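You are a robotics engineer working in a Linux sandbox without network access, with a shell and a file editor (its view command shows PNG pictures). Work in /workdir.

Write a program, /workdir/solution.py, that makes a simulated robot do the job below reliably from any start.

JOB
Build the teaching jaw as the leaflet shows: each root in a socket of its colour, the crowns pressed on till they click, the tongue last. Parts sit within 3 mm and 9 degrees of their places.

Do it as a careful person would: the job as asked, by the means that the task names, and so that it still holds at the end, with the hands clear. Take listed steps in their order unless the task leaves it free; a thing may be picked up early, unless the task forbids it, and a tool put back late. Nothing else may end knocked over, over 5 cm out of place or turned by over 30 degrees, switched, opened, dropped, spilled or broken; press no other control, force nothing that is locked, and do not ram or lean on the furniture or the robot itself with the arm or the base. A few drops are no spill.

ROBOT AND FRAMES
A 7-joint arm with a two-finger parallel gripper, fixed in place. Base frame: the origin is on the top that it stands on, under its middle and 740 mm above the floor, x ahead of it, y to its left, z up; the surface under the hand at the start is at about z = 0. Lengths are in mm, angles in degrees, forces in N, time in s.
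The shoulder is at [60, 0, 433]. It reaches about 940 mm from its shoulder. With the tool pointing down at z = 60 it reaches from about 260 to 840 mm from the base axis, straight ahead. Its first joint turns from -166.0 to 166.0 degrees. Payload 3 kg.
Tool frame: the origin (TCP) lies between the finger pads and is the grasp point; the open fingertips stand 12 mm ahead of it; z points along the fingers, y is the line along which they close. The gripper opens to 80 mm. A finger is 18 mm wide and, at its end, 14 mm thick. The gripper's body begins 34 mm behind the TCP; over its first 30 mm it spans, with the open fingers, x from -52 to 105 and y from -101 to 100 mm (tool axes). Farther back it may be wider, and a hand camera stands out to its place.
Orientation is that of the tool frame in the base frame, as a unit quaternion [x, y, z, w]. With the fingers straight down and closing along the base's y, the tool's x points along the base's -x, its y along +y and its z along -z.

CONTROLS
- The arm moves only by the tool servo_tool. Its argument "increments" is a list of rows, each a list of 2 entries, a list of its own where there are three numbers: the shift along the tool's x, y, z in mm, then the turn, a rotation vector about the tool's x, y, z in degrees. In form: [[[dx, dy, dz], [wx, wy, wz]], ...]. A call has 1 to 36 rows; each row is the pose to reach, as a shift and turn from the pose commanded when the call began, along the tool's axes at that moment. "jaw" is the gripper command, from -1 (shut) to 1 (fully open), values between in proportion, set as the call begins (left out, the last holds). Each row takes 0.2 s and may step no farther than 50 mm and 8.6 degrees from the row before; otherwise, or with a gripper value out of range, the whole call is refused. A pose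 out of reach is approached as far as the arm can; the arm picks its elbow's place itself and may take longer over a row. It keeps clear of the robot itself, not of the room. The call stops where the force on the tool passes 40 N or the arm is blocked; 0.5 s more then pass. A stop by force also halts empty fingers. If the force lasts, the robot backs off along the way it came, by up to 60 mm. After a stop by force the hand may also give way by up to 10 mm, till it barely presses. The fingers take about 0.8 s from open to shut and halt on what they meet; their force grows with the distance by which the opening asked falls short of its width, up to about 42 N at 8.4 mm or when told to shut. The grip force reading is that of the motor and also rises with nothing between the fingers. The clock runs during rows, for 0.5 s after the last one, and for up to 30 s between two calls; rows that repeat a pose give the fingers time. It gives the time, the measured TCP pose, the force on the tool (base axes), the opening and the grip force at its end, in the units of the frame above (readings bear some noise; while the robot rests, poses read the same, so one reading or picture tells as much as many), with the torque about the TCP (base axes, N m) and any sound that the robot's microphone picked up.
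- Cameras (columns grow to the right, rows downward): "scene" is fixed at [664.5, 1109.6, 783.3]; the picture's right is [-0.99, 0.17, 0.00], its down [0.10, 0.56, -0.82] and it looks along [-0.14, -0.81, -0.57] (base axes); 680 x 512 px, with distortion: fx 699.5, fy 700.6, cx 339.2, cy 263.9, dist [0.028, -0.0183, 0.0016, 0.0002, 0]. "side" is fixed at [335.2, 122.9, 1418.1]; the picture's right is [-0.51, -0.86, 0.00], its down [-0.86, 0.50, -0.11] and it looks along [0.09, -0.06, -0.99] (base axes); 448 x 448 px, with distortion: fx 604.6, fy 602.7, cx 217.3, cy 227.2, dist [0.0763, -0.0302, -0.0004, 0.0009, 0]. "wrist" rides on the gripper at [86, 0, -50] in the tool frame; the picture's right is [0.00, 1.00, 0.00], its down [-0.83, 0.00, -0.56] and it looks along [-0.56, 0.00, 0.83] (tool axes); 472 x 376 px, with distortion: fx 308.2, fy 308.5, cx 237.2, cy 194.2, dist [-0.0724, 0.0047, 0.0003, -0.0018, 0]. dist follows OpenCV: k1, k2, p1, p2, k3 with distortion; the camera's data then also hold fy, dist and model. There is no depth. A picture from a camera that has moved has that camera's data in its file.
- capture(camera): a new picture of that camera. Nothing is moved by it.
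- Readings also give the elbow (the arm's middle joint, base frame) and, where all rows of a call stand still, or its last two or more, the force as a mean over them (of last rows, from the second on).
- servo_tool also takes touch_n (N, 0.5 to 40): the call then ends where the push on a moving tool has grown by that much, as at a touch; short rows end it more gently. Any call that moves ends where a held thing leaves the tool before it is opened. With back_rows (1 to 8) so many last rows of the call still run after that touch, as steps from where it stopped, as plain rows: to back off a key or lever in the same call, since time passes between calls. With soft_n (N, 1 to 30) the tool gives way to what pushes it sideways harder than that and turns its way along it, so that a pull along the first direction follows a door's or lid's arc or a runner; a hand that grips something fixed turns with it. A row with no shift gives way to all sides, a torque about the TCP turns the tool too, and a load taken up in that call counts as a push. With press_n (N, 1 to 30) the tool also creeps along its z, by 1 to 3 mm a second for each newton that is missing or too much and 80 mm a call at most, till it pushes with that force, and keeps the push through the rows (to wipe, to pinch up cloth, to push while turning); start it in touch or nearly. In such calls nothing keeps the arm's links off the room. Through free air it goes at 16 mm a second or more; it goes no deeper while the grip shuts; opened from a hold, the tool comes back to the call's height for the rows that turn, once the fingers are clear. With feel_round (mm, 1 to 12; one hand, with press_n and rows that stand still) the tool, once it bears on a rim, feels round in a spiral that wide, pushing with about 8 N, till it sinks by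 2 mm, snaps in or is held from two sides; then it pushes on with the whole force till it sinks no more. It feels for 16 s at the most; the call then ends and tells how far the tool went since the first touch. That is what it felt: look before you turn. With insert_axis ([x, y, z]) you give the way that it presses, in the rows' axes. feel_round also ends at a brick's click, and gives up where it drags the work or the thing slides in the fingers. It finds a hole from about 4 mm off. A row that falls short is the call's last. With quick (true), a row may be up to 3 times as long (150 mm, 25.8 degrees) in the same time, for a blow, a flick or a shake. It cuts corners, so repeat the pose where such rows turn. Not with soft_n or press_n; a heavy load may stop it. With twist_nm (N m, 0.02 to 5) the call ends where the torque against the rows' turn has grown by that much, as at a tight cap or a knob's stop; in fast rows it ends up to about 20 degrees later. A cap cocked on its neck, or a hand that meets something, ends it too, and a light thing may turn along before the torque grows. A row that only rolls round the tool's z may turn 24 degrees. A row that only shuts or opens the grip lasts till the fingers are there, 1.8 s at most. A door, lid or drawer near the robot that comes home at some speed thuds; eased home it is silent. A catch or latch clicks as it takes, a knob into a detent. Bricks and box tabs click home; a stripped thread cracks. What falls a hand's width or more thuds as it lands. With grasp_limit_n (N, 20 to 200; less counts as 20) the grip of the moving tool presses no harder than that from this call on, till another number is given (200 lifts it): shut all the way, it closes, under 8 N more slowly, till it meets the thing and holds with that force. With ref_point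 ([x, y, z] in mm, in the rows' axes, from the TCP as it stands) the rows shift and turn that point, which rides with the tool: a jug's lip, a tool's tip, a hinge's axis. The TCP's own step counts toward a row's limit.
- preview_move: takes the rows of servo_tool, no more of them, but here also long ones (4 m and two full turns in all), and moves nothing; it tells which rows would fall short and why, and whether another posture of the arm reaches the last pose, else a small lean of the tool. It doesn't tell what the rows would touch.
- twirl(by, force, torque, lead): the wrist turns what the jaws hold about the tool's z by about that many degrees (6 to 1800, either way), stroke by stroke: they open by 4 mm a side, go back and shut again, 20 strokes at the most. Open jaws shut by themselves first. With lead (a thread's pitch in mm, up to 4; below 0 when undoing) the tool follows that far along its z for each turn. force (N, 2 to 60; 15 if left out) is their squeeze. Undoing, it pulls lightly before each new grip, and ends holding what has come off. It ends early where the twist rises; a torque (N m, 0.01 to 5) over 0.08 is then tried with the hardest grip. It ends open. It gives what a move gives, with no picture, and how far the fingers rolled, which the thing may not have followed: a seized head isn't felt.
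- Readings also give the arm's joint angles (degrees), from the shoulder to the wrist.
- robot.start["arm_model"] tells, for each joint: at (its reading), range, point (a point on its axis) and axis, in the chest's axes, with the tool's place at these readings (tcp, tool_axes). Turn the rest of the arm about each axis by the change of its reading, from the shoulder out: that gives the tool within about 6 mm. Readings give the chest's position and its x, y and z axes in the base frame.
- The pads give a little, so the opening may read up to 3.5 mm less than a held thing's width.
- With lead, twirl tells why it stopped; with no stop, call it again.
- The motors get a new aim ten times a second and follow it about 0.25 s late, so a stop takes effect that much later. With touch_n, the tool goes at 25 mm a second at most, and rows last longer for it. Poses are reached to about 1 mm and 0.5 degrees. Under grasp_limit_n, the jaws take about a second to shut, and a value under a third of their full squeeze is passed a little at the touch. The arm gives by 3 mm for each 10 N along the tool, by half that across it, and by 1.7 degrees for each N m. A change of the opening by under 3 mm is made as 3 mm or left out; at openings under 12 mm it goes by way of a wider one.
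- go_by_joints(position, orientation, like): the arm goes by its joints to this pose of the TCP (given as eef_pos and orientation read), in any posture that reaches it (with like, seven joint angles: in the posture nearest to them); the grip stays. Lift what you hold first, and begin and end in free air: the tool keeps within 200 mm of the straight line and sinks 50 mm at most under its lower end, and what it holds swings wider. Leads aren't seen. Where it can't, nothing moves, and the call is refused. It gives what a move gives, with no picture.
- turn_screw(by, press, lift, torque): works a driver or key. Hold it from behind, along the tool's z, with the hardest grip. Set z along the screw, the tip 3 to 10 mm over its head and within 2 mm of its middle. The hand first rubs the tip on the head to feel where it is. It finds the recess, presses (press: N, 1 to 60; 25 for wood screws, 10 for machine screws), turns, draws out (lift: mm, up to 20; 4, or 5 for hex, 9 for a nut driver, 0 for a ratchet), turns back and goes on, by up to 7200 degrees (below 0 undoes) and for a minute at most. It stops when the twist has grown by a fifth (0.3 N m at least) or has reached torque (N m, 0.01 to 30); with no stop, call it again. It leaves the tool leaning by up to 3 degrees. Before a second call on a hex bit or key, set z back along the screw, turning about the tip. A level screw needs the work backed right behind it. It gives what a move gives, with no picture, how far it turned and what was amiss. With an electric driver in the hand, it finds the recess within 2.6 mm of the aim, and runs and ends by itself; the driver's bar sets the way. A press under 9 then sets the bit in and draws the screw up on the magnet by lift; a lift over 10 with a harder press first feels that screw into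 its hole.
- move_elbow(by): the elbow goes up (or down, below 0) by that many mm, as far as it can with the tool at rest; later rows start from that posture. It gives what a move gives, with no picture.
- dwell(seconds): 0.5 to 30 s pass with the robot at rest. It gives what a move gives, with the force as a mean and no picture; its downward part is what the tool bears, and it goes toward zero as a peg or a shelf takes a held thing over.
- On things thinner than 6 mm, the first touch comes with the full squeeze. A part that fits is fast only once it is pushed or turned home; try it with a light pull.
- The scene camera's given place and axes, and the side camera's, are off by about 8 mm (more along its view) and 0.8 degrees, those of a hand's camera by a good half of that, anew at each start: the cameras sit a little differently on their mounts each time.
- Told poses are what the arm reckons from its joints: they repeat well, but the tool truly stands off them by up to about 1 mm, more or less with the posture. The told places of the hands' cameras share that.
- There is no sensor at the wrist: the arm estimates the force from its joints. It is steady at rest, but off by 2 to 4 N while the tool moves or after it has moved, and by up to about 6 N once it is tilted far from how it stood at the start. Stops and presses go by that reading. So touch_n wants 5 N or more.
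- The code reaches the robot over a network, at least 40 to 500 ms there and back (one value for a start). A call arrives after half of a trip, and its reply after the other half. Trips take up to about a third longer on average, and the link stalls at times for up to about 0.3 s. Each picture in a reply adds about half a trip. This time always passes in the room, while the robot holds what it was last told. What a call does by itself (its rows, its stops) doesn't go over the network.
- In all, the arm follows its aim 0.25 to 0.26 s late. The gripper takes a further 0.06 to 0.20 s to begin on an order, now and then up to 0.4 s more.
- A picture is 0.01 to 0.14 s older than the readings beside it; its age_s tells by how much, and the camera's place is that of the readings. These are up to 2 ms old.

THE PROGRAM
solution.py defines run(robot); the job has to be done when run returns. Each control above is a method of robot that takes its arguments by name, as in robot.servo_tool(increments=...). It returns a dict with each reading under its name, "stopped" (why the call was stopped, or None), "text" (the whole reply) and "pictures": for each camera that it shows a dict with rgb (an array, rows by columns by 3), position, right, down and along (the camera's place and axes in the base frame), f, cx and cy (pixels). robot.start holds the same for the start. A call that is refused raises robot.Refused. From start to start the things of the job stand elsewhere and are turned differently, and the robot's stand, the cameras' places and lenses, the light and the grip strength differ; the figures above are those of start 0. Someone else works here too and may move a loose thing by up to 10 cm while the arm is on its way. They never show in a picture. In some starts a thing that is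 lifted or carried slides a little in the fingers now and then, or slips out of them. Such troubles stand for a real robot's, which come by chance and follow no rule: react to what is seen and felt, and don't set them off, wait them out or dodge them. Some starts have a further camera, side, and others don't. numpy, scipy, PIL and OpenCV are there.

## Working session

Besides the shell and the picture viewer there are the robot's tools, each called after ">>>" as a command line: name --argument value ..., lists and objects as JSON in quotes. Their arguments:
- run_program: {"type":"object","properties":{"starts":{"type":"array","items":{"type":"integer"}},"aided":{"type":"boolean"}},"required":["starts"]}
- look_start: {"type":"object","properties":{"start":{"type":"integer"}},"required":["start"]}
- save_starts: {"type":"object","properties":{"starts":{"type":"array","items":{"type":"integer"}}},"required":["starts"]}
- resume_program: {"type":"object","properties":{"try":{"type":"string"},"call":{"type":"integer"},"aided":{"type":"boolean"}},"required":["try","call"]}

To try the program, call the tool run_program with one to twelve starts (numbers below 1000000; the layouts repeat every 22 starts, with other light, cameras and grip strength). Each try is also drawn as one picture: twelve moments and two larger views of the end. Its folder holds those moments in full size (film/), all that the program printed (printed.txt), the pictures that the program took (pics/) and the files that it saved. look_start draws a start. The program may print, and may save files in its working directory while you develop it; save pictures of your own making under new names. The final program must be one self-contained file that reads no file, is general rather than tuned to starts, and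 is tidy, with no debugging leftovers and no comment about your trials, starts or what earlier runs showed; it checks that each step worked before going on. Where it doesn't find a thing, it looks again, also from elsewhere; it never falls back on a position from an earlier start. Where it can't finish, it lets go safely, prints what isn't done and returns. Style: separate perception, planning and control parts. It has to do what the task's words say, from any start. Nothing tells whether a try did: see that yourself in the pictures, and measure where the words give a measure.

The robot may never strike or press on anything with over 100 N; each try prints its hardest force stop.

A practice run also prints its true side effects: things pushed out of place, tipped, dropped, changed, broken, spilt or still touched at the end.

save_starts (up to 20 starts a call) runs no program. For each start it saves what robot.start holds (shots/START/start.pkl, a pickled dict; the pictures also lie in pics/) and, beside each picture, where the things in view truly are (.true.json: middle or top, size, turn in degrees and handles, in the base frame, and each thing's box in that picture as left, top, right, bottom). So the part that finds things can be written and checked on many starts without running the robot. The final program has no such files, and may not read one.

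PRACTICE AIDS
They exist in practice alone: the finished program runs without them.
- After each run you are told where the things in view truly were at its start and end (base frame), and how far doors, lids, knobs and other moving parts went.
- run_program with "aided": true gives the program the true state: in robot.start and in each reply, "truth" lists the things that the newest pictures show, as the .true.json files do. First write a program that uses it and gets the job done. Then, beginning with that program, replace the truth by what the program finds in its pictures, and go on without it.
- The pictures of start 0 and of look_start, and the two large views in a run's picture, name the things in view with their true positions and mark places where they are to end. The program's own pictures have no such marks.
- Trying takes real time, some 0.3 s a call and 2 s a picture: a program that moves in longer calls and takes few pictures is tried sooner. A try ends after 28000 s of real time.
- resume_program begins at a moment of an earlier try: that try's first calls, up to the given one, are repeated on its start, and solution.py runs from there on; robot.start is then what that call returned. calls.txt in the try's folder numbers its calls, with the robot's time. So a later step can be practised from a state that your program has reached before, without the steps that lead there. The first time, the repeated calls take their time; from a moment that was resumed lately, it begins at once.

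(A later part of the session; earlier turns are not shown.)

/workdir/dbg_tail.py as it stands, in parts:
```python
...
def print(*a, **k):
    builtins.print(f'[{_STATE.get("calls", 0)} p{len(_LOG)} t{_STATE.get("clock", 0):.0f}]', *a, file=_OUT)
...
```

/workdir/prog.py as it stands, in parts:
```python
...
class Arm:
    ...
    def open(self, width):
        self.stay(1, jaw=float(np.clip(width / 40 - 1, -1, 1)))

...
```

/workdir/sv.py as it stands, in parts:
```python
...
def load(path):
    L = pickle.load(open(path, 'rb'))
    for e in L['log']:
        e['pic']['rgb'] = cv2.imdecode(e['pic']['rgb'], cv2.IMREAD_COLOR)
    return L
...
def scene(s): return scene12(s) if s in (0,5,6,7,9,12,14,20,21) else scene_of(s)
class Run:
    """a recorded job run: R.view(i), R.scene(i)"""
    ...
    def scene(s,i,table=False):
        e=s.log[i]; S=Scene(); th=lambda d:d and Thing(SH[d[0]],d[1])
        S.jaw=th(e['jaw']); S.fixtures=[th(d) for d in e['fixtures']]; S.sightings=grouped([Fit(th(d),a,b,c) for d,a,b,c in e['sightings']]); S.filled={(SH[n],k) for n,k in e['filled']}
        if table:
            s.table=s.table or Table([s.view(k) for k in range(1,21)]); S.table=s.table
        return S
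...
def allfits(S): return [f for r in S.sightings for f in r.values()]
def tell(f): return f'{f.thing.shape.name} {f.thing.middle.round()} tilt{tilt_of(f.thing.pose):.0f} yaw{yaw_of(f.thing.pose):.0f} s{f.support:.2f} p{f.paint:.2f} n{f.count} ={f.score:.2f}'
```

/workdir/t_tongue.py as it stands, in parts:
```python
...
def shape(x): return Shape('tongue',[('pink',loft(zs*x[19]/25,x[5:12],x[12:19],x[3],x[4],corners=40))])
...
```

```bash
cd /workdir && sed -n '335,364p' runs/018_start42/calls2.txt | sed 's/ q\[.*//' | cut -c1-230; grep -A12 '^\[461' runs/018_start42/out.txt | cut -c1-200; cat t_crop.py; cat > t_truth.py <<'E'
"""t_truth.py RUN name-substring: when the true place of such things changes"""
import pickle,sys,numpy as np
d=pickle.load(open(f'runs/{sys.argv[1]}/log.pkl','rb')); last={}
for i,e in enumerate(d['log']):
    t=e.get('truth')
    if not t: continue
    if isinstance(t,dict): t=t.get('things',t)
    now=sorted(tuple(int(round(v)) for v in [*x['centre'],*x.get('size',[]),x.get('yaw',x.get('turn',0))]) for x in t if sys.argv[2] in x['name'])
    new=[c for c in now if not any(max(abs(a-b) for a,b in zip(c[:3],o))<2 for o in last)]
    if new: print(i,e['number'],e['clock'],new)
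    for c in now: last[c[:3]]=1
E
python3 t_truth.py 018_start42 implant | head -20
```

```text
465 servo_tool [[0, 0, 0], [0, 0, 0]] {'jaw': -0.46336494905596126} -> t893.5 [409.3, 391.4, 129.0] F[-1.6, -0.3, -1.8] gap21.8 gf0.1 - None
466 servo_tool [[-0.1, -0.7, 0.0], [-0.1, -0.1, -0.1]] {} -> t894.2 [410.4, 391.0, 129.1] F[-0.6, 0.1, -1.1] gap21.8 gf0.0 - None
467 servo_tool [[-0.2, 0.1, 88.0], [-0.0, -0.1, 0.0]] {'touch_n': 12} -> t898.6 [410.6, 391.8, 40.9] F[-0.3, -1.1, -0.9] gap21.8 gf0.1 - None
468 servo_tool [[0, 0, 0], [0, 0, 0]] {'jaw': -1, 'grasp_limit_n': 36} -> t899.8 [410.6, 391.8, 41.0] F[-0.1, -1.1, -0.8] gap12.2 gf38.1 - None
469 servo_tool [[-0.1, -0.0, -30.0], [0.0, 0.0, 0.0]] {} -> t901.9 [411.4, 391.3, 70.6] F[-0.6, -0.1, -1.9] gap12.2 gf38.4 - None
470 servo_tool [[0.2, 0.3, -58.2], [-0.1, 0.3, 0.1]] {} -> t903.6 [410.3, 391.1, 128.8] F[-1.5, 1.4, -2.1] gap12.2 gf38.4 - None
471 go_by_joints [431.  217.8 175.9] {} -> t905.0 [426.8, 336.0, 146.7] F[-1.5, 0.0, -1.2] gap0.0 gf29.9 the held thing left the tool; the commanded pose is now the measured one thud
472 servo_tool [[0, 0, 0], [0, 0, 0]] {} -> t905.9 [426.3, 337.4, 146.7] F[-0.7, -0.6, -1.7] gap0.0 gf29.6 - None
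473 servo_tool [[0, 0, 0], [0, 0, 0]] {'jaw': -0.5} -> t907.1 [426.3, 337.5, 146.7] F[-0.7, -0.6, -1.7] gap20.1 gf0.0 - None
474 go_by_joints [407.7 305.3 152.1] {} -> t908.4 [407.7, 305.8, 152.0] F[-1.9, -0.5, 1.9] gap20.1 gf0.1 - None
476 go_by_joints [344.2 384.9 119.2] {} -> t912.3 [343.9, 385.4, 119.2] F[-0.2, 1.1, -1.2] gap20.1 gf0.1 - None
478 go_by_joints [408.8 498.  229.3] {} -> t914.1 [409.4, 497.5, 229.6] F[-1.0, 0.7, -1.8] gap20.1 gf0.0 - None
479 go_by_joints [508.4 290.1 119.2] {} -> t920.6 [509.2, 290.8, 118.7] F[-2.7, 0.0, -1.5] gap20.1 gf0.0 - None
481 go_by_joints [473.7 419.6 119.2] {} -> t922.5 [473.6, 419.5, 118.9] F[-1.7, -0.4, -1.7] gap20.1 gf0.1 - None
483 go_by_joints [248.5 -73.3 123.1] {} -> t935.2 [248.4, -73.0, 122.9] F[-1.6, 0.0, -0.7] gap20.1 gf0.1 - None
484 go_by_joints [308.5 -73.3  98.1] {} -> t936.2 [308.6, -73.5, 97.7] F[-0.4, 0.2, -1.2] gap20.1 gf0.1 - None
486 go_by_joints [318.3  54.  123.1] {} -> t938.9 [318.6, 54.0, 122.9] F[-0.9, -1.7, -2.9] gap20.1 gf0.1 - None
487 go_by_joints [288.3   2.   98.1] {} -> t940.0 [288.3, 2.3, 97.9] F[-2.6, 0.4, -1.7] gap20.1 gf0.1 - None
489 go_by_joints [258.6  54.1 122.8] {} -> t941.3 [258.7, 54.3, 122.5] F[-2.1, 0.0, -1.9] gap20.1 gf0.1 - None
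490 go_by_joints [280.2 -45.7 113.6] {} -> t946.5 [280.2, -45.8, 113.3] F[-0.9, -0.5, -0.5] gap20.1 gf0.1 - None
492 go_by_joints [256.6 -66.  118.8] {} -> t975.5 [257.0, -65.8, 118.9] F[-0.1, 0.6, -2.2] gap20.1 gf0.1 - None
494 servo_tool [[0, 0, 0], [0, 0, 0]] {'jaw': -0.26433066598721555} -> t976.6 [256.9, -65.5, 118.8] F[0.3, 0.9, -2.3] gap28.9 gf0.0 - None
495 servo_tool [[-1.8, -0.1, 0.7], [0.2, -1.2, 0.1]] {} -> t977.4 [255.4, -64.4, 119.0] F[-0.5, 0.1, -1.6] gap28.9 gf0.1 - None
496 servo_tool [[48.6, 19.8, 73.8], [0.0, -0.1, -0.0]] {'touch_n': 12} -> t982.0 [255.2, -64.6, 30.8] F[0.7, -0.4, -1.7] gap28.9 gf0.0 stopped in row 20: the force on the tool passed its limit at 40 N (the read None
497 servo_tool [[1.3, 0.0, 1.9], [0.0, -0.1, -0.0]] {'touch_n': 12} -> t983.0 [255.1, -64.7, 30.4] F[-0.3, 0.0, 4.9] gap29.2 gf0.2 - None
498 servo_tool [[0, 0, 0], [0, 0, 0]] {'jaw': -1, 'grasp_limit_n': 36} -> t984.0 [255.4, -67.0, 32.7] F[-1.4, -3.8, 8.9] gap9.9 gf0.0 stopped in row 1: the force on the tool passed its limit at 101 N (the read None
499 servo_tool [[0, 0, 0], [0, 0, 0]] {'jaw': -0.5} -> t985.4 [255.4, -67.1, 32.8] F[-0.6, -3.3, 1.2] gap20.1 gf0.1 - None
500 servo_tool [[-13.9, -5.7, -20.9], [0.0, 0.0, 0.0]] {} -> t986.6 [254.3, -66.7, 58.0] F[-0.2, 1.0, -1.9] gap20.1 gf0.0 - None
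501 servo_tool [[-33.8, -15.7, -48.2], [-0.1, 0.1, 0.1]] {} -> t988.1 [254.7, -64.5, 119.0] F[-0.1, -1.5, -0.6] gap20.1 gf0.1 - None
502 go_by_joints [ 252.1 -147.6  119.2] {} -> t990.2 [252.2, -147.2, 119.2] F[0.8, 1.0, 0.9] gap20.1 gf0.0 - None
[461 p129 t880]    unmoved tray 0.51 n146 [0.8 0.5]
[461 p129 t880] implant [410.3 391.   19.3] yaw 73 tilt 0 lean0 askew0 roll0 w12.5+9 tcp[ 0. -0. 41.] tools 0->0 cost1.7 seat0 z18
[464 p130 t892]    hover 0.55 0.96 77 [0.4 0.5] [0.2 0.1] 0.42 0.81
[468 p130 t900]    grip 12.2 12.5
[472 p130 t906] SETBACK the implant slipped out of the fingers
[482 p134 t922]    unmoved jaw 0.34 n303 [1.2 0.2]
[482 p134 t922]    unmoved tray 0.58 n472 [0.9 0.7]
[482 p134 t922]    about [426. 337.   0.] 4 [1, 1, 1]
[491 p137 t946]    unmoved tray 0.64 n314 [1.1 0.1]
[491 p137 t946] implant [252.1 -52.7   9.6] yaw 22 tilt 69 lean36 askew0 roll20 w23.9+5.5 tcp[ 6. 11. 39.] tools 34->36 cost15.5 TABLE [ 325. -225.] tilt0
[493 p138 t976]    hover 0.17 0.86 33 [0.3 0.6] [2.7 1.2] 0.27 0.85
[498 p138 t984]    grip 9.9 23.9
[498 p138 t984] SETBACK the fingers didn't close on the implant
[510 p142 t996]    unmoved jaw 0.29 n230 [1.  0.5]
from sv import *
# t_crop.py RUN "[idx]" "(x,y,z)" size zoom [o]
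R=Run(sys.argv[1]); c=np.array(eval(sys.argv[3]),float); size=int(sys.argv[4]); zoom=float(sys.argv[5]); ov=len(sys.argv)>6; ims=[]
for i in eval(f'list({sys.argv[2]})'):
    v=R.view(i); S=R.scene(min(i+int(sys.argv[7]) if len(sys.argv)>7 else i,len(R.log)-1)); th=[t for t in S.things if t.shape is not STAND]+list(filter(None,[R.held(i)]))
    im=overlay(v,th if ov else [],zoom,c,size,others=[],step=3); cv2.putText(im,str(i),(5,20),0,.7,(255,255,0),2); ims.append(im)
save('a',mosaic(ims,3))
0 1 0.0 [(410, 391, 20, 28, 26, 39, -107)]
130 475 908.4 [(446, 467, 11, 28, 26, 39, -111)]
283 855 1749.9 [(381, 74, 107, 28, 26, 39, 126)]
284 861 1758.3 [(380, 73, 38, 28, 26, 39, 128)]
```

```bash
cd /workdir && grep -vE "unmoved|hold |jaw 0|seating|hover|grip|short" runs/018_start31/out.txt | cut -c1-170 | sed -n '14,130p' | grep -v search; python3 t_truth.py 018_start31 crown | head; python3 t_truth.py 018_start31 wisdom | head
```

```text
[314 p96 t629] molar [ 448.3 -135.4   23.3] yaw -125 tilt 0 lean0 askew0 roll0 w31.5+9 tcp[ 0. -0. 39.] tools 0->0 cost1.5 seat0 z18
[338 p102 t680] molar [785.6 172.8  23.3] yaw 153 tilt 0 lean0 askew0 roll0 w29.6+9 tcp[ 0. -0. 39.] tools 0->0 cost1.1 seat1 z18
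[363 p108 t725] wisdom tooth [497.3 357.3  22.1] yaw 80 tilt 0 lean0 askew0 roll0 w27.7+9 tcp[-0.  0. 39.] tools 0->0 cost1.1 seat1 z18
[387 p114 t768] wisdom tooth [603.2 437.4  22.1] yaw -88 tilt 0 lean0 askew0 roll0 w25.9+9 tcp[ 0.  0. 39.] tools 0->0 cost1.4 seat0 z18
[412 p120 t812] SETBACK the implant isn't where it was
[421 p124 t830]    about [299.  20.  13.] 4 [1, 1, 1]
[429 p127 t851] premolar stump [282.1 200.9  19.3] yaw -128 tilt 0 lean0 askew0 roll0 w13.8+9 tcp[ 0.  0. 41.] tools 0->0 cost1.7 seat0 z18
[453 p133 t894] implant [717.9 360.8  19.3] yaw -170 tilt 0 lean0 askew0 roll0 w12.5+9 tcp[ 0. -0. 41.] tools 0->0 cost1.1 seat0 z18
[479 p139 t938] molar stump [788.3 367.6  19.3] yaw 169 tilt 0 lean20 askew0 roll0 w17.9+9 tcp[ 0.  0. 44.] tools 20->20 cost3.7 seat0 z18
[508 p148 t982]    find jaw True [0.1 0.1] 0.43
[508 p148 t982] NOT HOME implant 0
[560 p174 t1064] survey [] ['leaflet', 'tray', 'tray', 'glove box', 'jar'] 0.41
[570 p178 t1108]    about [437.  -7.  18.] 4 [1]
[576 p181 t1121] implant [625.2 160.4  17. ] yaw -135 tilt 91 lean53 askew15 roll20 w27.5+5.5 tcp[ -5. -10.  32.] tools 38->53 cost18.7 TABLE [425. 375.] tilt0
[601 p186 t1181] SETBACK the implant isn't where it was
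[662 p216 t1277] survey [('implant', 1)] ['leaflet', 'tray', 'tray', 'glove box', 'jar'] 0.40
[662 p216 t1277]    about [425. 375.  19.] 4 [0]
[686 p227 t1354] implant [504.9 202.   23. ] yaw 78 tilt 98 lean50 askew15 roll0 w27.3+9 tcp[11. -3. 29.] tools 52->50 cost16.0 seat0 z33
[693 p228 t1396] SETBACK the fingers didn't close on the implant
[705 p232 t1416]    about [505. 202.  23.] 4 [1]
[711 p235 t1434] implant [510.5 195.8  20.5] yaw 138 tilt 60 lean50 askew4 roll0 w12.9+9 tcp[-9. -0. 44.] tools 10->50 cost6.8 seat0 z18
[719 p236 t1454] SETBACK the hand met something on its way down to the implant
[729 p239 t1470] implant [543.8 230.1  35.3] yaw 134 tilt 0 lean0 askew0 roll0 w12.5+9 tcp[ 0.  0. 41.] tools 0->0 cost1.0 seat0 z18
[735 p240 t1487] SETBACK the fingers didn't close on the implant
[746 p244 t1501]    about [544. 230.  35.] 4 [1]
[769 p255 t1565] implant [508.5 193.3  20.9] yaw -147 tilt 95 lean70 askew45 roll0 w18.7+9 tcp[ 5.  5. 44.] tools 27->70 cost10.5 TABLE [350. 250.] tilt0
[775 p256 t1589] SETBACK the fingers didn't close on the implant
[786 p260 t1605]    about [509. 193.  21.] 4 [0]
[798 p266 t1632]    find jaw True [4.3 1.4] 0.41
[798 p266 t1632] NOT HOME implant 0
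[850 p292 t1716] survey [('implant', 1)] ['leaflet', 'tray', 'tray', 'glove box', 'jar'] 0.42
[859 p296 t1758]    about [436. -11.  18.] 4 [0]
[877 p299 t1785]    NO ROUTE [  -6.8   17.6   -0.2  147.3   -3.9   30.9 -183.5] [  96.   54.  -70.  168.  -69.  -23. -198.]
[891 p306 t1818] SETBACK the implant isn't where it was
[900 p310 t1836]    about [558. 141.  21.] 4 [1]
[906 p313 t1857] SETBACK the implant isn't where it was
[915 p317 t1879]    about [498. 186.  25.] 4 [1]
[922 p320 t1899] SETBACK there is no way to take the implant
[954 p335 t2002] SETBACK the implant isn't where it was
[963 p339 t2014]    about [279.  31.  10.] 4 [1]
[1118 p405 t2318] SETBACK the implant isn't where it was
[1132 p409 t2338]    about [614. -32.  19.] 4 [1]
[1281 p472 t2605] SETBACK the implant isn't where it was
[1290 p476 t2627]    about [558. 141.  21.] 4 [1]
[1297 p479 t2650] SETBACK the implant isn't where it was
[1310 p485 t2675]    find jaw True [0.1 0.1] 0.43
[1362 p511 t2758] survey [('implant', 1)] ['leaflet', 'tray', 'tray', 'glove box', 'jar'] 0.42
[1371 p515 t2800]    about [517. 177.  11.] 4 [0]
[1395 p526 t2870] implant [472.  199.4  30.9] yaw -165 tilt 105 lean105 askew30 roll-10 w29.5+5.5 tcp[-2. -4. 29.] tools 8->15 cost14.7 TABLE [360. 267.] tilt90
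[1402 p527 t2912] SETBACK the fingers didn't close on the implant
[1413 p531 t2929]    about [472. 199.  31.] 4 [1]
[1518 p574 t3134]    NO ROUTE [  -6.6   17.8   -0.3  147.    -3.6   30.9 -183.7] [  96.   54.  -70.  168.  -69.  -23. -198.]
[1610 p611 t3302] Not done: 1 x implant not fitted.
[1610 p611 t3302] Not done: 1 x white crown not fitted.
[1610 p611 t3302] Not done: 1 x steel crown not fitted.
0 1 0.0 [(604, 437, 23, 28, 26, 45, 92)]
115 398 790.5 [(585, 97, 110, 28, 26, 45, 145)]
116 404 799.3 [(587, 97, 41, 28, 26, 45, 145)]
228 699 1405.0 [(585, 97, 41, 28, 26, 45, 145)]
256 780 1594.6 [(583, 97, 41, 28, 26, 45, 146)]
```

View /workdir/runs/018_start31/film.png

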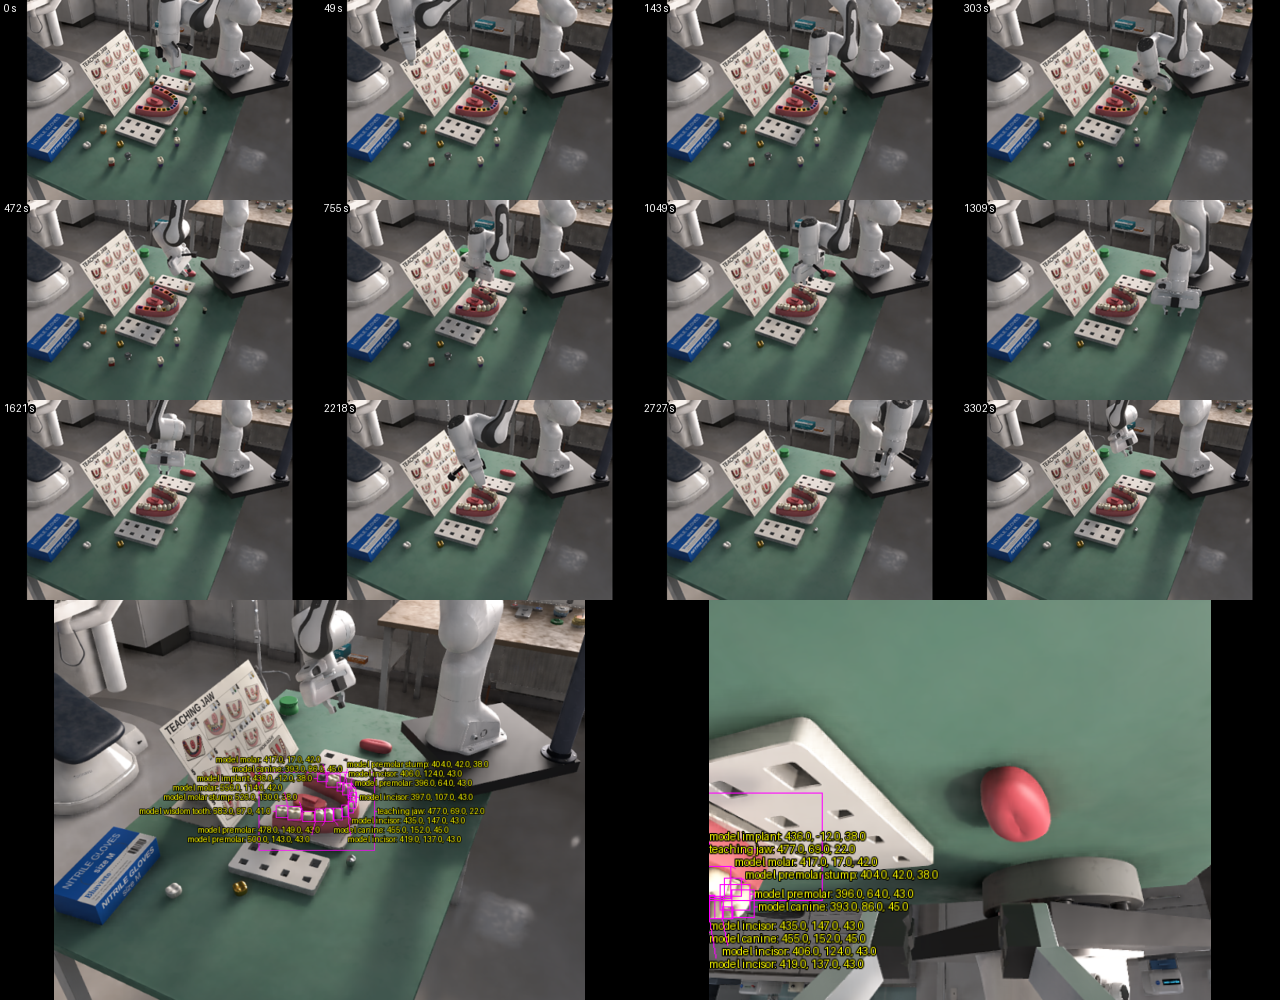

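```bash
cd /workdir && grep -h "seating implant" runs/01[58]_start*/out.txt | awk '{print $7,$8,$9}' | sort -k2 -n | head -24 | tr '\n' ';'; echo; grep -E "seating implant" runs/018_start31/out.txt | head -8; cat > t_tmp.py <<'E'
from sv import *
for name,idx in (('018_start31',[27,117,174,178,181,227,235,239,255,526]),('018_start42',[27,130,134,137,168,194,197,279,282])):
    R=Run(name)
    for i in idx:
        S=R.scene(i); print(name,i,[tell(f) for f in allfits(S) if f.thing.shape.name=='implant'])
E
OMP_NUM_THREADS=1 python3 t_tmp.py; grep -n "IMPLANT\b" -B1 -A6 src/10_shapes.py | head -60; cat src/21_fit.py
```

```text
0.00 0.00 n0;0.37 0.17 n58;0.40 0.21 n175;0.35 0.23 n234;0.35 0.24 n245;0.18 0.28 n244;0.28 0.31 n43;0.45 0.31 n245;0.40 0.32 n248;0.42 0.34 n234;0.59 0.35 n52;0.44 0.39 n263;0.33 0.40 n245;0.38 0.40 n235;0.39 0.40 n275;0.48 0.40 n236;0.41 0.41 n203;0.41 0.41 n248;0.42 0.41 n260;0.42 0.42 n265;0.43 0.42 n243;0.41 0.43 n244;0.36 0.44 n230;0.59 0.44 n60;
[471 p136 t924]    seating implant 0 0.59 0.35 n52 proud -1.0 [ 0.6 -1.7  0.1]
[508 p148 t982]    seating implant 0 0.35 0.23 n234 proud -0.0 [-0.   0.6  1.1]
[786 p260 t1605]    seating implant 0 0.28 0.31 n43 proud 0.1 [0.5 0.3 0. ]
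[798 p266 t1632]    seating implant 0 0.35 0.24 n245 proud 0.7 [-0.2 -0.2  0.2]
[859 p296 t1758]    seating implant 0 0.40 0.21 n175 proud 0.0 [0.9 0.1 0. ]
[1290 p476 t2627]    seating implant 0 0.37 0.17 n58 proud -1.0 [ 0.6 -0.1  0. ]
[1371 p515 t2800]    seating implant 0 0.00 0.00 n0 proud 0.0 [0. 0. 0.]
018_start31 27 ['implant [717. 360.  19.] tilt0 yaw12 s0.28 p0.79 n275 =0.19', 'implant [ 265. -529.   19.] tilt0 yaw-0 s0.17 p0.89 n54 =0.09']
018_start31 117 ['implant [299.  20.  13.] tilt83 yaw78 s0.42 p0.88 n59 =0.22', 'implant [717. 360.  19.] tilt0 yaw12 s0.28 p0.79 n275 =0.19', 'implant [ 265. -529.   19.] tilt0 yaw-0 s0.17 p0.89 n54 =0.09']
018_start31 174 ['implant [624. 158.  15.] tilt96 yaw161 s0.15 p0.73 n244 =0.10']
018_start31 178 ['implant [624. 158.  15.] tilt96 yaw161 s0.15 p0.73 n244 =0.10']
018_start31 181 ['implant [625. 160.  17.] tilt91 yaw-135 s0.27 p0.74 n187 =0.16', 'implant [619. 156.  29.] tilt89 yaw40 s0.27 p0.63 n247 =0.15', 'implant [566. 206.  35.] tilt0 yaw163 s0.17 p0.75 n210 =0.11', 'implant [662. 179.  35.] tilt0 yaw-49 s0.12 p0.87 n288 =0.09', 'implant [558. 148.  36.] tilt109 yaw131 s0.26 p0.39 n206 =0.09', 'implant [593. 180.  35.] tilt0 yaw5 s0.14 p0.64 n275 =0.08']
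018_start31 227 ['implant [505. 202.  23.] tilt98 yaw78 s0.18 p0.68 n264 =0.10']
018_start31 235 ['implant [510. 196.  21.] tilt60 yaw138 s0.18 p0.60 n256 =0.09', 'implant [553. 225.  35.] tilt0 yaw138 s0.16 p0.57 n317 =0.08']
018_start31 239 ['implant [544. 230.  35.] tilt0 yaw134 s0.15 p0.62 n267 =0.08']
018_start31 255 ['implant [509. 193.  21.] tilt95 yaw-147 s0.16 p0.61 n283 =0.09']
018_start31 526 ['implant [511. 180.  15.] tilt86 yaw-102 s0.19 p0.61 n137 =0.09', 'implant [562. 139.  22.] tilt104 yaw-144 s0.30 p0.73 n45 =0.12', 'implant [472. 199.  31.] tilt105 yaw-165 s0.21 p0.59 n94 =0.09']
018_start42 27 ['implant [410. 391.  19.] tilt0 yaw75 s0.31 p0.86 n354 =0.24', 'implant [249. -42.  29.] tilt95 yaw-128 s0.15 p0.67 n317 =0.09', 'implant [ 289. -107.   19.] tilt0 yaw-47 s0.17 p0.67 n92 =0.08']
018_start42 130 ['implant [725. 341.  19.] tilt0 yaw-16 s0.33 p0.59 n146 =0.15', 'implant [261. -46.  14.] tilt61 yaw132 s0.16 p0.83 n93 =0.09', 'implant [413.  16.  17.] tilt156 yaw-38 s0.18 p0.64 n125 =0.09']
018_start42 134 ['implant [725. 341.  19.] tilt0 yaw-16 s0.33 p0.59 n146 =0.15', 'implant [261. -46.  14.] tilt61 yaw132 s0.16 p0.83 n93 =0.09', 'implant [413.  16.  17.] tilt156 yaw-38 s0.18 p0.64 n125 =0.09']
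018_start42 137 ['implant [725. 341.  19.] tilt0 yaw-16 s0.33 p0.59 n146 =0.15', 'implant [252. -53.  10.] tilt69 yaw22 s0.33 p0.86 n77 =0.18', 'implant [206. -10.  35.] tilt0 yaw47 s0.23 p0.90 n73 =0.13', 'implant [217. -21.  35.] tilt0 yaw43 s0.14 p0.84 n291 =0.11', 'implant [413.  16.  17.] tilt156 yaw-38 s0.18 p0.64 n125 =0.09', 'implant [232.   4.  35.] tilt0 yaw86 s0.11 p0.89 n217 =0.08']
018_start42 168 ['implant [171.  31.  12.] tilt93 yaw-168 s0.29 p0.91 n126 =0.20']
018_start42 194 ['implant [171.  31.  12.] tilt93 yaw-168 s0.29 p0.91 n126 =0.20', 'implant [403.  18.  15.] tilt101 yaw41 s0.30 p0.77 n93 =0.16']
018_start42 197 ['implant [171.  31.  12.] tilt93 yaw-168 s0.29 p0.91 n126 =0.20', 'implant [403.  20.  15.] tilt101 yaw-94 s0.24 p0.75 n114 =0.14', 'implant [423.  45.  65.] tilt22 yaw131 s0.20 p0.56 n185 =0.09']
018_start42 279 ['implant [445. 467.  11.] tilt72 yaw49 s0.29 p0.53 n336 =0.14']
018_start42 282 ['implant [445. 467.  11.] tilt72 yaw64 s0.30 p0.35 n290 =0.09']
136-    3.05))] + cusps("ivory", 6.5, 6.4, 41.1, 44.2, (6.1, 5.9)), 39.0, sockets("purple"))
137:IMPLANT = Kind("implant", [("metal", loft([0, 2, 16], [5.2, 6.7, 6.7], [5.2, 6.7, 6.7], corners=16)),
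138-                           ("metal", loft([16, 24.6], 8.6, 6.5, 14, corners=16))]
139-               + stump("metal", (13.8, 12.9), 3, (7.7, 6.25)), 41.0, sockets("metal"))
140-PREMOLAR_STUMP = Kind("premolar stump", root("black", 6.6, 8.1) + stump("ivory", (9.2, 10.5), 2.43, (5.65, 6.9)),
141-                      41.0, sockets("black"))
142-MOLAR_STUMP = Kind("molar stump", root("red", 11.4, 9.8) + stump("ivory", (13.8, 12.9), 3, (9.9, 8.95)),
143-                   41.0, sockets("red"))
--
157-# The leaflet's steps, in three stages: the roots, the crowns and the tongue.
158:STAGES = [[[INCISOR], [CANINE], [PREMOLAR], [MOLAR], [WISDOM], [IMPLANT, PREMOLAR_STUMP, MOLAR_STUMP]],
159-          [[WHITE_CROWN, STEEL_CROWN, GOLD_CROWN]],
160-          [[TONGUE]]]
161-KINDS = [kind for stage in STAGES for step in stage for kind in step]
162:CROWN_OF = {IMPLANT: WHITE_CROWN, PREMOLAR_STUMP: STEEL_CROWN, MOLAR_STUMP: GOLD_CROWN}
163-
164-FINGERTIP = 12
165-
166-
167-@functools.cache
168-def hand_balls(gap):

# ======================================================================================
# Perception: fitting a shape's outline to the edges in several views
# ======================================================================================

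UPRIGHT = (30, 30, 0.01, 0.01, 0.01, 60)
FREE = (30, 30, 30, 60, 60, 60)


def outline(view, thing, others, step):
    """Visible points of the thing's outline, their outward normals in the picture and their pieces' numbers."""
    shape = thing.shape
    bodies = np.split(place(thing.pose, shape.corners), np.cumsum([len(piece) for piece in shape.pieces])[:-1])
    points, normals, numbers, hulls = [], [], [], []
    for number, corners in enumerate(bodies):
        pixels = view.project(corners).clip(-3000, 3000)
        hull = cv2.convexHull(pixels.astype(np.float32), returnPoints=False)[:, 0]
        after = np.append(hull[1:], hull[0])
        sides = pixels[after] - pixels[hull]
        lengths = np.hypot(*sides.T) + 1e-9
        outward = sides[:, ::-1] * (1, -1) / lengths[:, None]
        ends = np.cumsum(lengths)
        along = np.arange(step / 2, ends[-1], step)
        side = np.searchsorted(ends, along)
        share = ((ends[side] - along) / lengths[side])[:, None]
        points.append(share * corners[hull[side]] + (1 - share) * corners[after[side]])
        normals.append(outward[side])
        numbers.append(np.full(len(side), number))
        hulls.append((outward, (outward * pixels[hull]).sum(1)))
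    points, normals, numbers = np.vstack(points), np.vstack(normals), np.concatenate(numbers)
    colours = np.array(shape.colours)
    shown = view.sees(points) & (colours[numbers] != "mirror")
    points, normals, numbers = points[shown], normals[shown], numbers[shown]
    beside = view.project(points) + 0.7 * normals
    covered = np.zeros(len(points), bool)
    for number, (outward, offsets) in enumerate(hulls):
        inside = ((beside @ outward.T - offsets).max(1) < 0.3) & (numbers != number) & ~covered
        unlike = inside & (colours[numbers] != colours[number])
        if unlike.any():
            inside[unlike] = blocked(view.eye, points[unlike], thing.pose, shape.bounds[number:number + 1])
        covered |= inside
    covered[~covered] = hidden(view.eye, points[~covered], others)
    return points[~covered], normals[~covered], numbers[~covered]


def edges(view, pixels, normals, colours, spread):
    """For each outline point: how far out the likeliest edge lies (pixels), and how clear it is (0 to 1)."""
    reach = int(2 * max(2, 2.5 * spread)) + 5
    offsets = np.arange(-reach, reach + 1) / 2
    profiles = view.tones(pixels[:, None] + offsets[:, None] * normals[:, None])
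    slopes = ndimage.gaussian_filter1d(profiles, 1.3, axis=1, order=1, mode="nearest")
    slope = np.linalg.norm(slopes * (2, 3.5, 3.5), axis=2)
    clear = slope / (slope + 0.1)
    rating = clear ** 2 * np.exp(-(offsets / spread) ** 2 / 4.5)
    rating[:, 1:-1] *= (slope[:, 1:-1] >= slope[:, :-2]) & (slope[:, 1:-1] > slope[:, 2:])
    rating = rating[:, 3:-3]
    for colour in set(colours):
        rows = colours == colour
        like = likeness(profiles[rows], colour)
        rating[rows] *= (0.25 + like[:, :-6]) * (1.25 - like[:, 6:])
    rows, best = np.arange(len(pixels)), rating.argmax(1) + 3
    before, at, after = (slope[rows, best + k] for k in (-1, 0, 1))
    fine = np.clip((before - after) / (2 * (before - 2 * at + after) - 1e-9), -0.5, 0.5)
    return offsets[best] + fine / 2, clear[rows, best] * (rating.max(1) > 0)


@dataclass(eq=False)
class Fit:
    thing: Thing
    support: float = 0.0
    paint: float = 0.0
    count: int = 0

    @property
    def score(self):
        return self.support * self.paint * self.count / (self.count + 40)


def fit(thing, views, spreads, slack=UPRIGHT, others=(), axes=np.eye(3), calibrate=False):
    """Moves the thing till its outline lies on the edges in the views.

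    The spreads say, round by round, how many mm off it may still be. The slack says how freely it shifts along and
    turns about the axes. Every view may be off by a little, as the arm's readings are; with calibrate, the place of
    the camera on its mount is found as well.
    """
    thing = Thing(thing.shape, thing.pose)
    views = [view for view in views if view.faces(thing)]
    if not views:
        return Fit(thing)
    mount = np.array([4, 4, 8, 0.6, 0.6, 0.6]) * (1 if calibrate else 1e-4)
    give = np.concatenate([slack, mount, np.full(3 * len(views), 0.35)])
    state = np.zeros(len(give))
    for spread in spreads:
        rows, misses, weights, tolerances, paints = [], [], [], [], []
        for k, view in enumerate(views):
            columns = slice(12 + 3 * k, 15 + 3 * k)
            eye, turned, f = view.eye, view.pose[:3, :3], view.camera.K[0, 0]
            scale = f / np.linalg.norm(thing.middle - eye)
            seen = Thing(thing.shape, shifted(thing.pose, state[columns]))
            points, normals, numbers = outline(view, seen, others, max(2.0, thing.shape.radius * scale / 25))
            if len(points) < 6:
                continue
            pixels, colours = view.project(points), np.array(thing.shape.colours)[numbers]
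            miss, clear = edges(view, pixels, normals, colours, max(0.8, spread * scale))
            local = (points - eye) @ turned
            pull = np.c_[normals, -(normals * local[:, :2]).sum(1) / local[:, 2]] * f / local[:, 2:]
            row = np.zeros((len(points), len(give)))
            row[:, columns] = pull @ turned.T
            row[:, :3] = row[:, columns] @ axes
            row[:, 3:6] = np.radians(np.cross(points - thing.middle, row[:, columns])) @ axes
            row[:, 6:12] = -np.c_[pull, np.radians(np.cross(local, pull))]
            rows.append(row), misses.append(miss), weights.append(clear)
            tolerances.append(np.full(len(miss), max(0.8, spread * scale)))
            inner = view.tones(pixels - normals * max(1.6, 1.2 * scale))
            paints += [(colour, likeness(inner[colours == colour], colour)) for colour in set(colours)]
        if not rows:
            return Fit(thing)
        J, miss, clear, tolerance = np.vstack(rows), *map(np.concatenate, (misses, weights, tolerances))
        step = np.zeros(len(give))
        for _ in range(4):
            weighted = J.T * (clear ** 2 / (1 + ((miss - J @ step) / (0.6 * tolerance)) ** 2) / tolerance)
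            step = np.linalg.solve(weighted @ J + np.diag(give ** -2), weighted @ miss - state / give ** 2)
        state += step
        about = pose(thing.middle)
        thing.pose = about @ pose(axes @ step[:3], axes @ step[3:6]) @ inverse(about) @ thing.pose
        if calibrate:
            views[0].camera.correction = views[0].camera.correction @ pose(step[6:9], step[9:12])
            for view in views:
                view.settle()
    support = np.mean(clear * np.exp(-((miss - J @ step) / (0.8 * tolerance)) ** 2))
    by_colour = [np.concatenate([like for its, like in paints if its == colour]) for colour in dict(paints)]
    paint = np.mean([(like.sum() + 1) / (len(like) + 2) for like in by_colour])
    return Fit(thing, support, paint, len(miss))
```

```bash
cd /workdir && OMP_NUM_THREADS=1 python3 t_crop.py 018_start31 "range(142,148)" "(436,-12,45)" 90 4.5; cat src/20_view.py
```

```text
# ======================================================================================
# Perception: pictures
# ======================================================================================

CAMERA_PITCH = 34.18
CAMERA_MOUNT = pose((86, 0, -50), (0, -CAMERA_PITCH, 0)) @ pose(turn=(0, 0, 90))
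FINGER_ROW = 265

# Tones are log brightness, redness and blueness, balanced so that the table has TABLE_TONE. A colour runs from a pale
# to a full (redness, blueness), within a tolerance, and between two brightnesses.
TABLE_TONE = np.array([4.55, -0.26, -0.10], np.float32)
PALETTE = {"table": ((-0.27, -0.03), (-0.24, -0.18), 0.06, (0, 9)),
           "paper": ((-0.01, 0.01), (0.09, -0.05), 0.06, (3.9, 9)),
           "grey": ((-0.01, 0.01), (0.09, -0.01), 0.04, (4.1, 9)),
           "white": ((-0.03, 0.02), (0.05, -0.05), 0.04, (4.7, 9)),
           "metal": ((-0.08, 0.02), (0.01, -0.01), 0.05, (3.7, 5.2)),
           "black": ((-0.14, -0.08), (0.05, -0.03), 0.06, (0, 3.9)),
           "ivory": ((-0.01, -0.10), (0.18, -0.17), 0.045, (4.2, 9)),
           "gold": ((0.10, -0.40), (0.30, -1.20), 0.12, (0, 9)),
           "olive": ((-0.15, -0.40), (0.15, -1.00), 0.14, (0, 4.6)),
           "yellow": ((0.11, -0.42), (0.22, -1.30), 0.08, (0, 9)),
           "orange": ((0.30, -0.28), (0.68, -0.85), 0.085, (0, 9)),
           "red": ((0.38, -0.10), (1.15, -0.14), 0.06, (0, 9)),
           "pink": ((0.35, 0.03), (0.80, 0.09), 0.055, (0, 9)),
           "purple": ((0.07, 0.21), (0.38, 0.68), 0.075, (0, 9)),
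           "blue": ((-0.18, 0.27), (-0.60, 0.50), 0.10, (0, 9)),
           "navy": ((-0.20, 0.42), (-1.00, 0.62), 0.11, (0, 9)),
           "green": ((-0.39, -0.33), (-0.82, -0.52), 0.08, (0, 9))}


def likeness(tones, colour):
    """How well balanced tones match a colour, from 0 to 1."""
    pale, full, tolerance, (darkest, brightest) = PALETTE[colour]
    run = np.subtract(full, pale, dtype=np.float32)
    offset = tones[..., 1:] - np.float32(pale)
    offset -= (offset @ run / (run @ run)).clip(0, 1)[..., None] * run
    beyond = tones[..., 0] - tones[..., 0].clip(darkest, brightest)
    return np.exp(-((offset[..., 0] ** 2 + offset[..., 1] ** 2) / tolerance ** 2 + (beyond / 0.15) ** 2) / 2)


class Camera:
    """A camera's lens, and what has been measured of how its told place is off."""

    def __init__(self, picture):
        self.K = np.array([[picture["f"], 0, picture["cx"]], [0, picture.get("fy", picture["f"]), picture["cy"]],
                           [0, 0, 1.0]])
        self.size = picture["rgb"].shape[1::-1]
        distortion = np.array(picture.get("dist", np.zeros(5)), float)
        self.maps = cv2.initUndistortRectifyMap(self.K, distortion, None, self.K, self.size, cv2.CV_32FC1)
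        self.correction = np.eye(4)
        self.offsets = []
        self.cast = np.zeros(3, np.float32)

    def balance(self, views):
        """Measures the colour cast on the table, which fills most of the views."""
        tones = np.vstack([view.raw[::4, ::4].reshape(-1, 3) for view in views])
        for reach in (0.16, 0.1, 0.08):
            table = np.linalg.norm((tones - self.cast - TABLE_TONE)[:, 1:], axis=1) < reach
            if table.mean() > 0.02:
                self.cast = np.median(tones[table], 0) - TABLE_TONE


class View:
    """An undistorted picture as log brightness, redness and blueness, and the place it was taken from."""

    def __init__(self, camera, picture, tool=None, gap=None):
        self.camera, self.gap = camera, gap
        self.told = pose(picture["position"])
        axes = np.transpose([picture["right"], picture["down"], picture["along"]])
        self.told[:3, :3] = Rotation.from_matrix(axes).as_matrix()
        if tool is not None:
            camera.offsets.append(tool[:3, 3] - self.tool[:3, 3])
            self.told = shifted(self.told, np.mean(camera.offsets[-30:], 0))
        rgb = cv2.remap(picture["rgb"].astype(np.float32), *camera.maps, cv2.INTER_CUBIC,
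                        borderMode=cv2.BORDER_REPLICATE)
        red, green, blue = cv2.split(np.log(cv2.GaussianBlur(rgb.clip(0), (0, 0), 0.5) + 12))
        self.raw = np.dstack([(red + green + blue) / 3, red - green, blue - green])
        self.settle()

    def settle(self):
        """Takes up the camera's correction, and masks the fingers."""
        self.pose = self.told @ self.camera.correction
        self.usable = np.pad(np.ones(np.subtract(self.raw.shape[:2], 4), np.uint8), 2)
        if self.gap is not None:
            finger = np.vstack([block([-10, 10], [-1, 16], [13, -10]), block([-12, 12], [0, 30], [-25])])
            for side in (-1, 1):
                self.paint(self.usable, place(self.tool, (finger + (0, self.gap / 2, 0)) * (1, side, 1)), 0)

    @property
    def tool(self):
        return self.told @ inverse(CAMERA_MOUNT)

    @property
    def eye(self):
        return self.pose[:3, 3]

    def project(self, points):
        rays = place(inverse(self.pose), points) @ self.camera.K.T
        return rays[..., :2] / np.maximum(rays[..., 2:], 1e-3)

    def tones(self, pixels):
        return sample(self.raw, pixels) - self.camera.cast

    def paint(self, image, corners, value):
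        """Fills the silhouette of a convex body."""
        hull = cv2.convexHull(np.clip(self.project(corners) * 16, -1e6, 1e6).astype(np.int32))
        cv2.fillConvexPoly(image, hull, value, shift=4)

    def cover(self, image, thing, value):
        for piece in thing.shape.pieces:
            self.paint(image, place(thing.pose, piece), value)

    def sees(self, points):
        return sample(self.usable, self.project(points)) > 0

    def faces(self, thing):
        corners = thing.shape.corners
        return self.sees(place(thing.pose, corners[::len(corners) // 24 + 1])).mean() > 0.3


def sample(image, pixels):
    """The image's values at these pixels, and zero outside it."""
    count = pixels.size // 2
    width = min(max(count, 1), 4096)
    rows = np.zeros((-(-max(count, 1) // width) * width, 2), np.float32)
    rows[:count] = pixels.reshape(-1, 2).clip(-9, 9999)
    values = cv2.remap(image, rows.reshape(-1, width, 2), None, cv2.INTER_LINEAR)
    return values.reshape(len(rows), -1)[:count].reshape(pixels.shape[:-1] + image.shape[2:])


def blocked(eyes, points, T, bounds):
    """Which lines of sight pass through one of the convex pieces with these bounds at pose T."""
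    eyes, points = place(inverse(T), eyes), place(inverse(T), points)
    slope = ((points - eyes) @ FACETS.T)[..., None, :] + 1e-9
    crossing = (bounds - (eyes @ FACETS.T)[..., None, :]) / slope
    enter = np.where(slope < 0, crossing, 0).max(-1)
    leave = np.where(slope > 0, crossing, 0.997).min(-1)
    return (enter < np.minimum(leave, 0.997)).any(-1)


def hidden(eye, points, things):
    """Which points lie behind or inside one of the things."""
    result = np.zeros(len(points), bool)
    sight = unit(points - eye)
    for thing in things:
        near = np.linalg.norm(np.cross(sight, thing.middle - eye), axis=1) < thing.shape.radius
        if near.any():
            result[near] |= blocked(eye, points[near], thing.pose, thing.shape.bounds)
    return result
```

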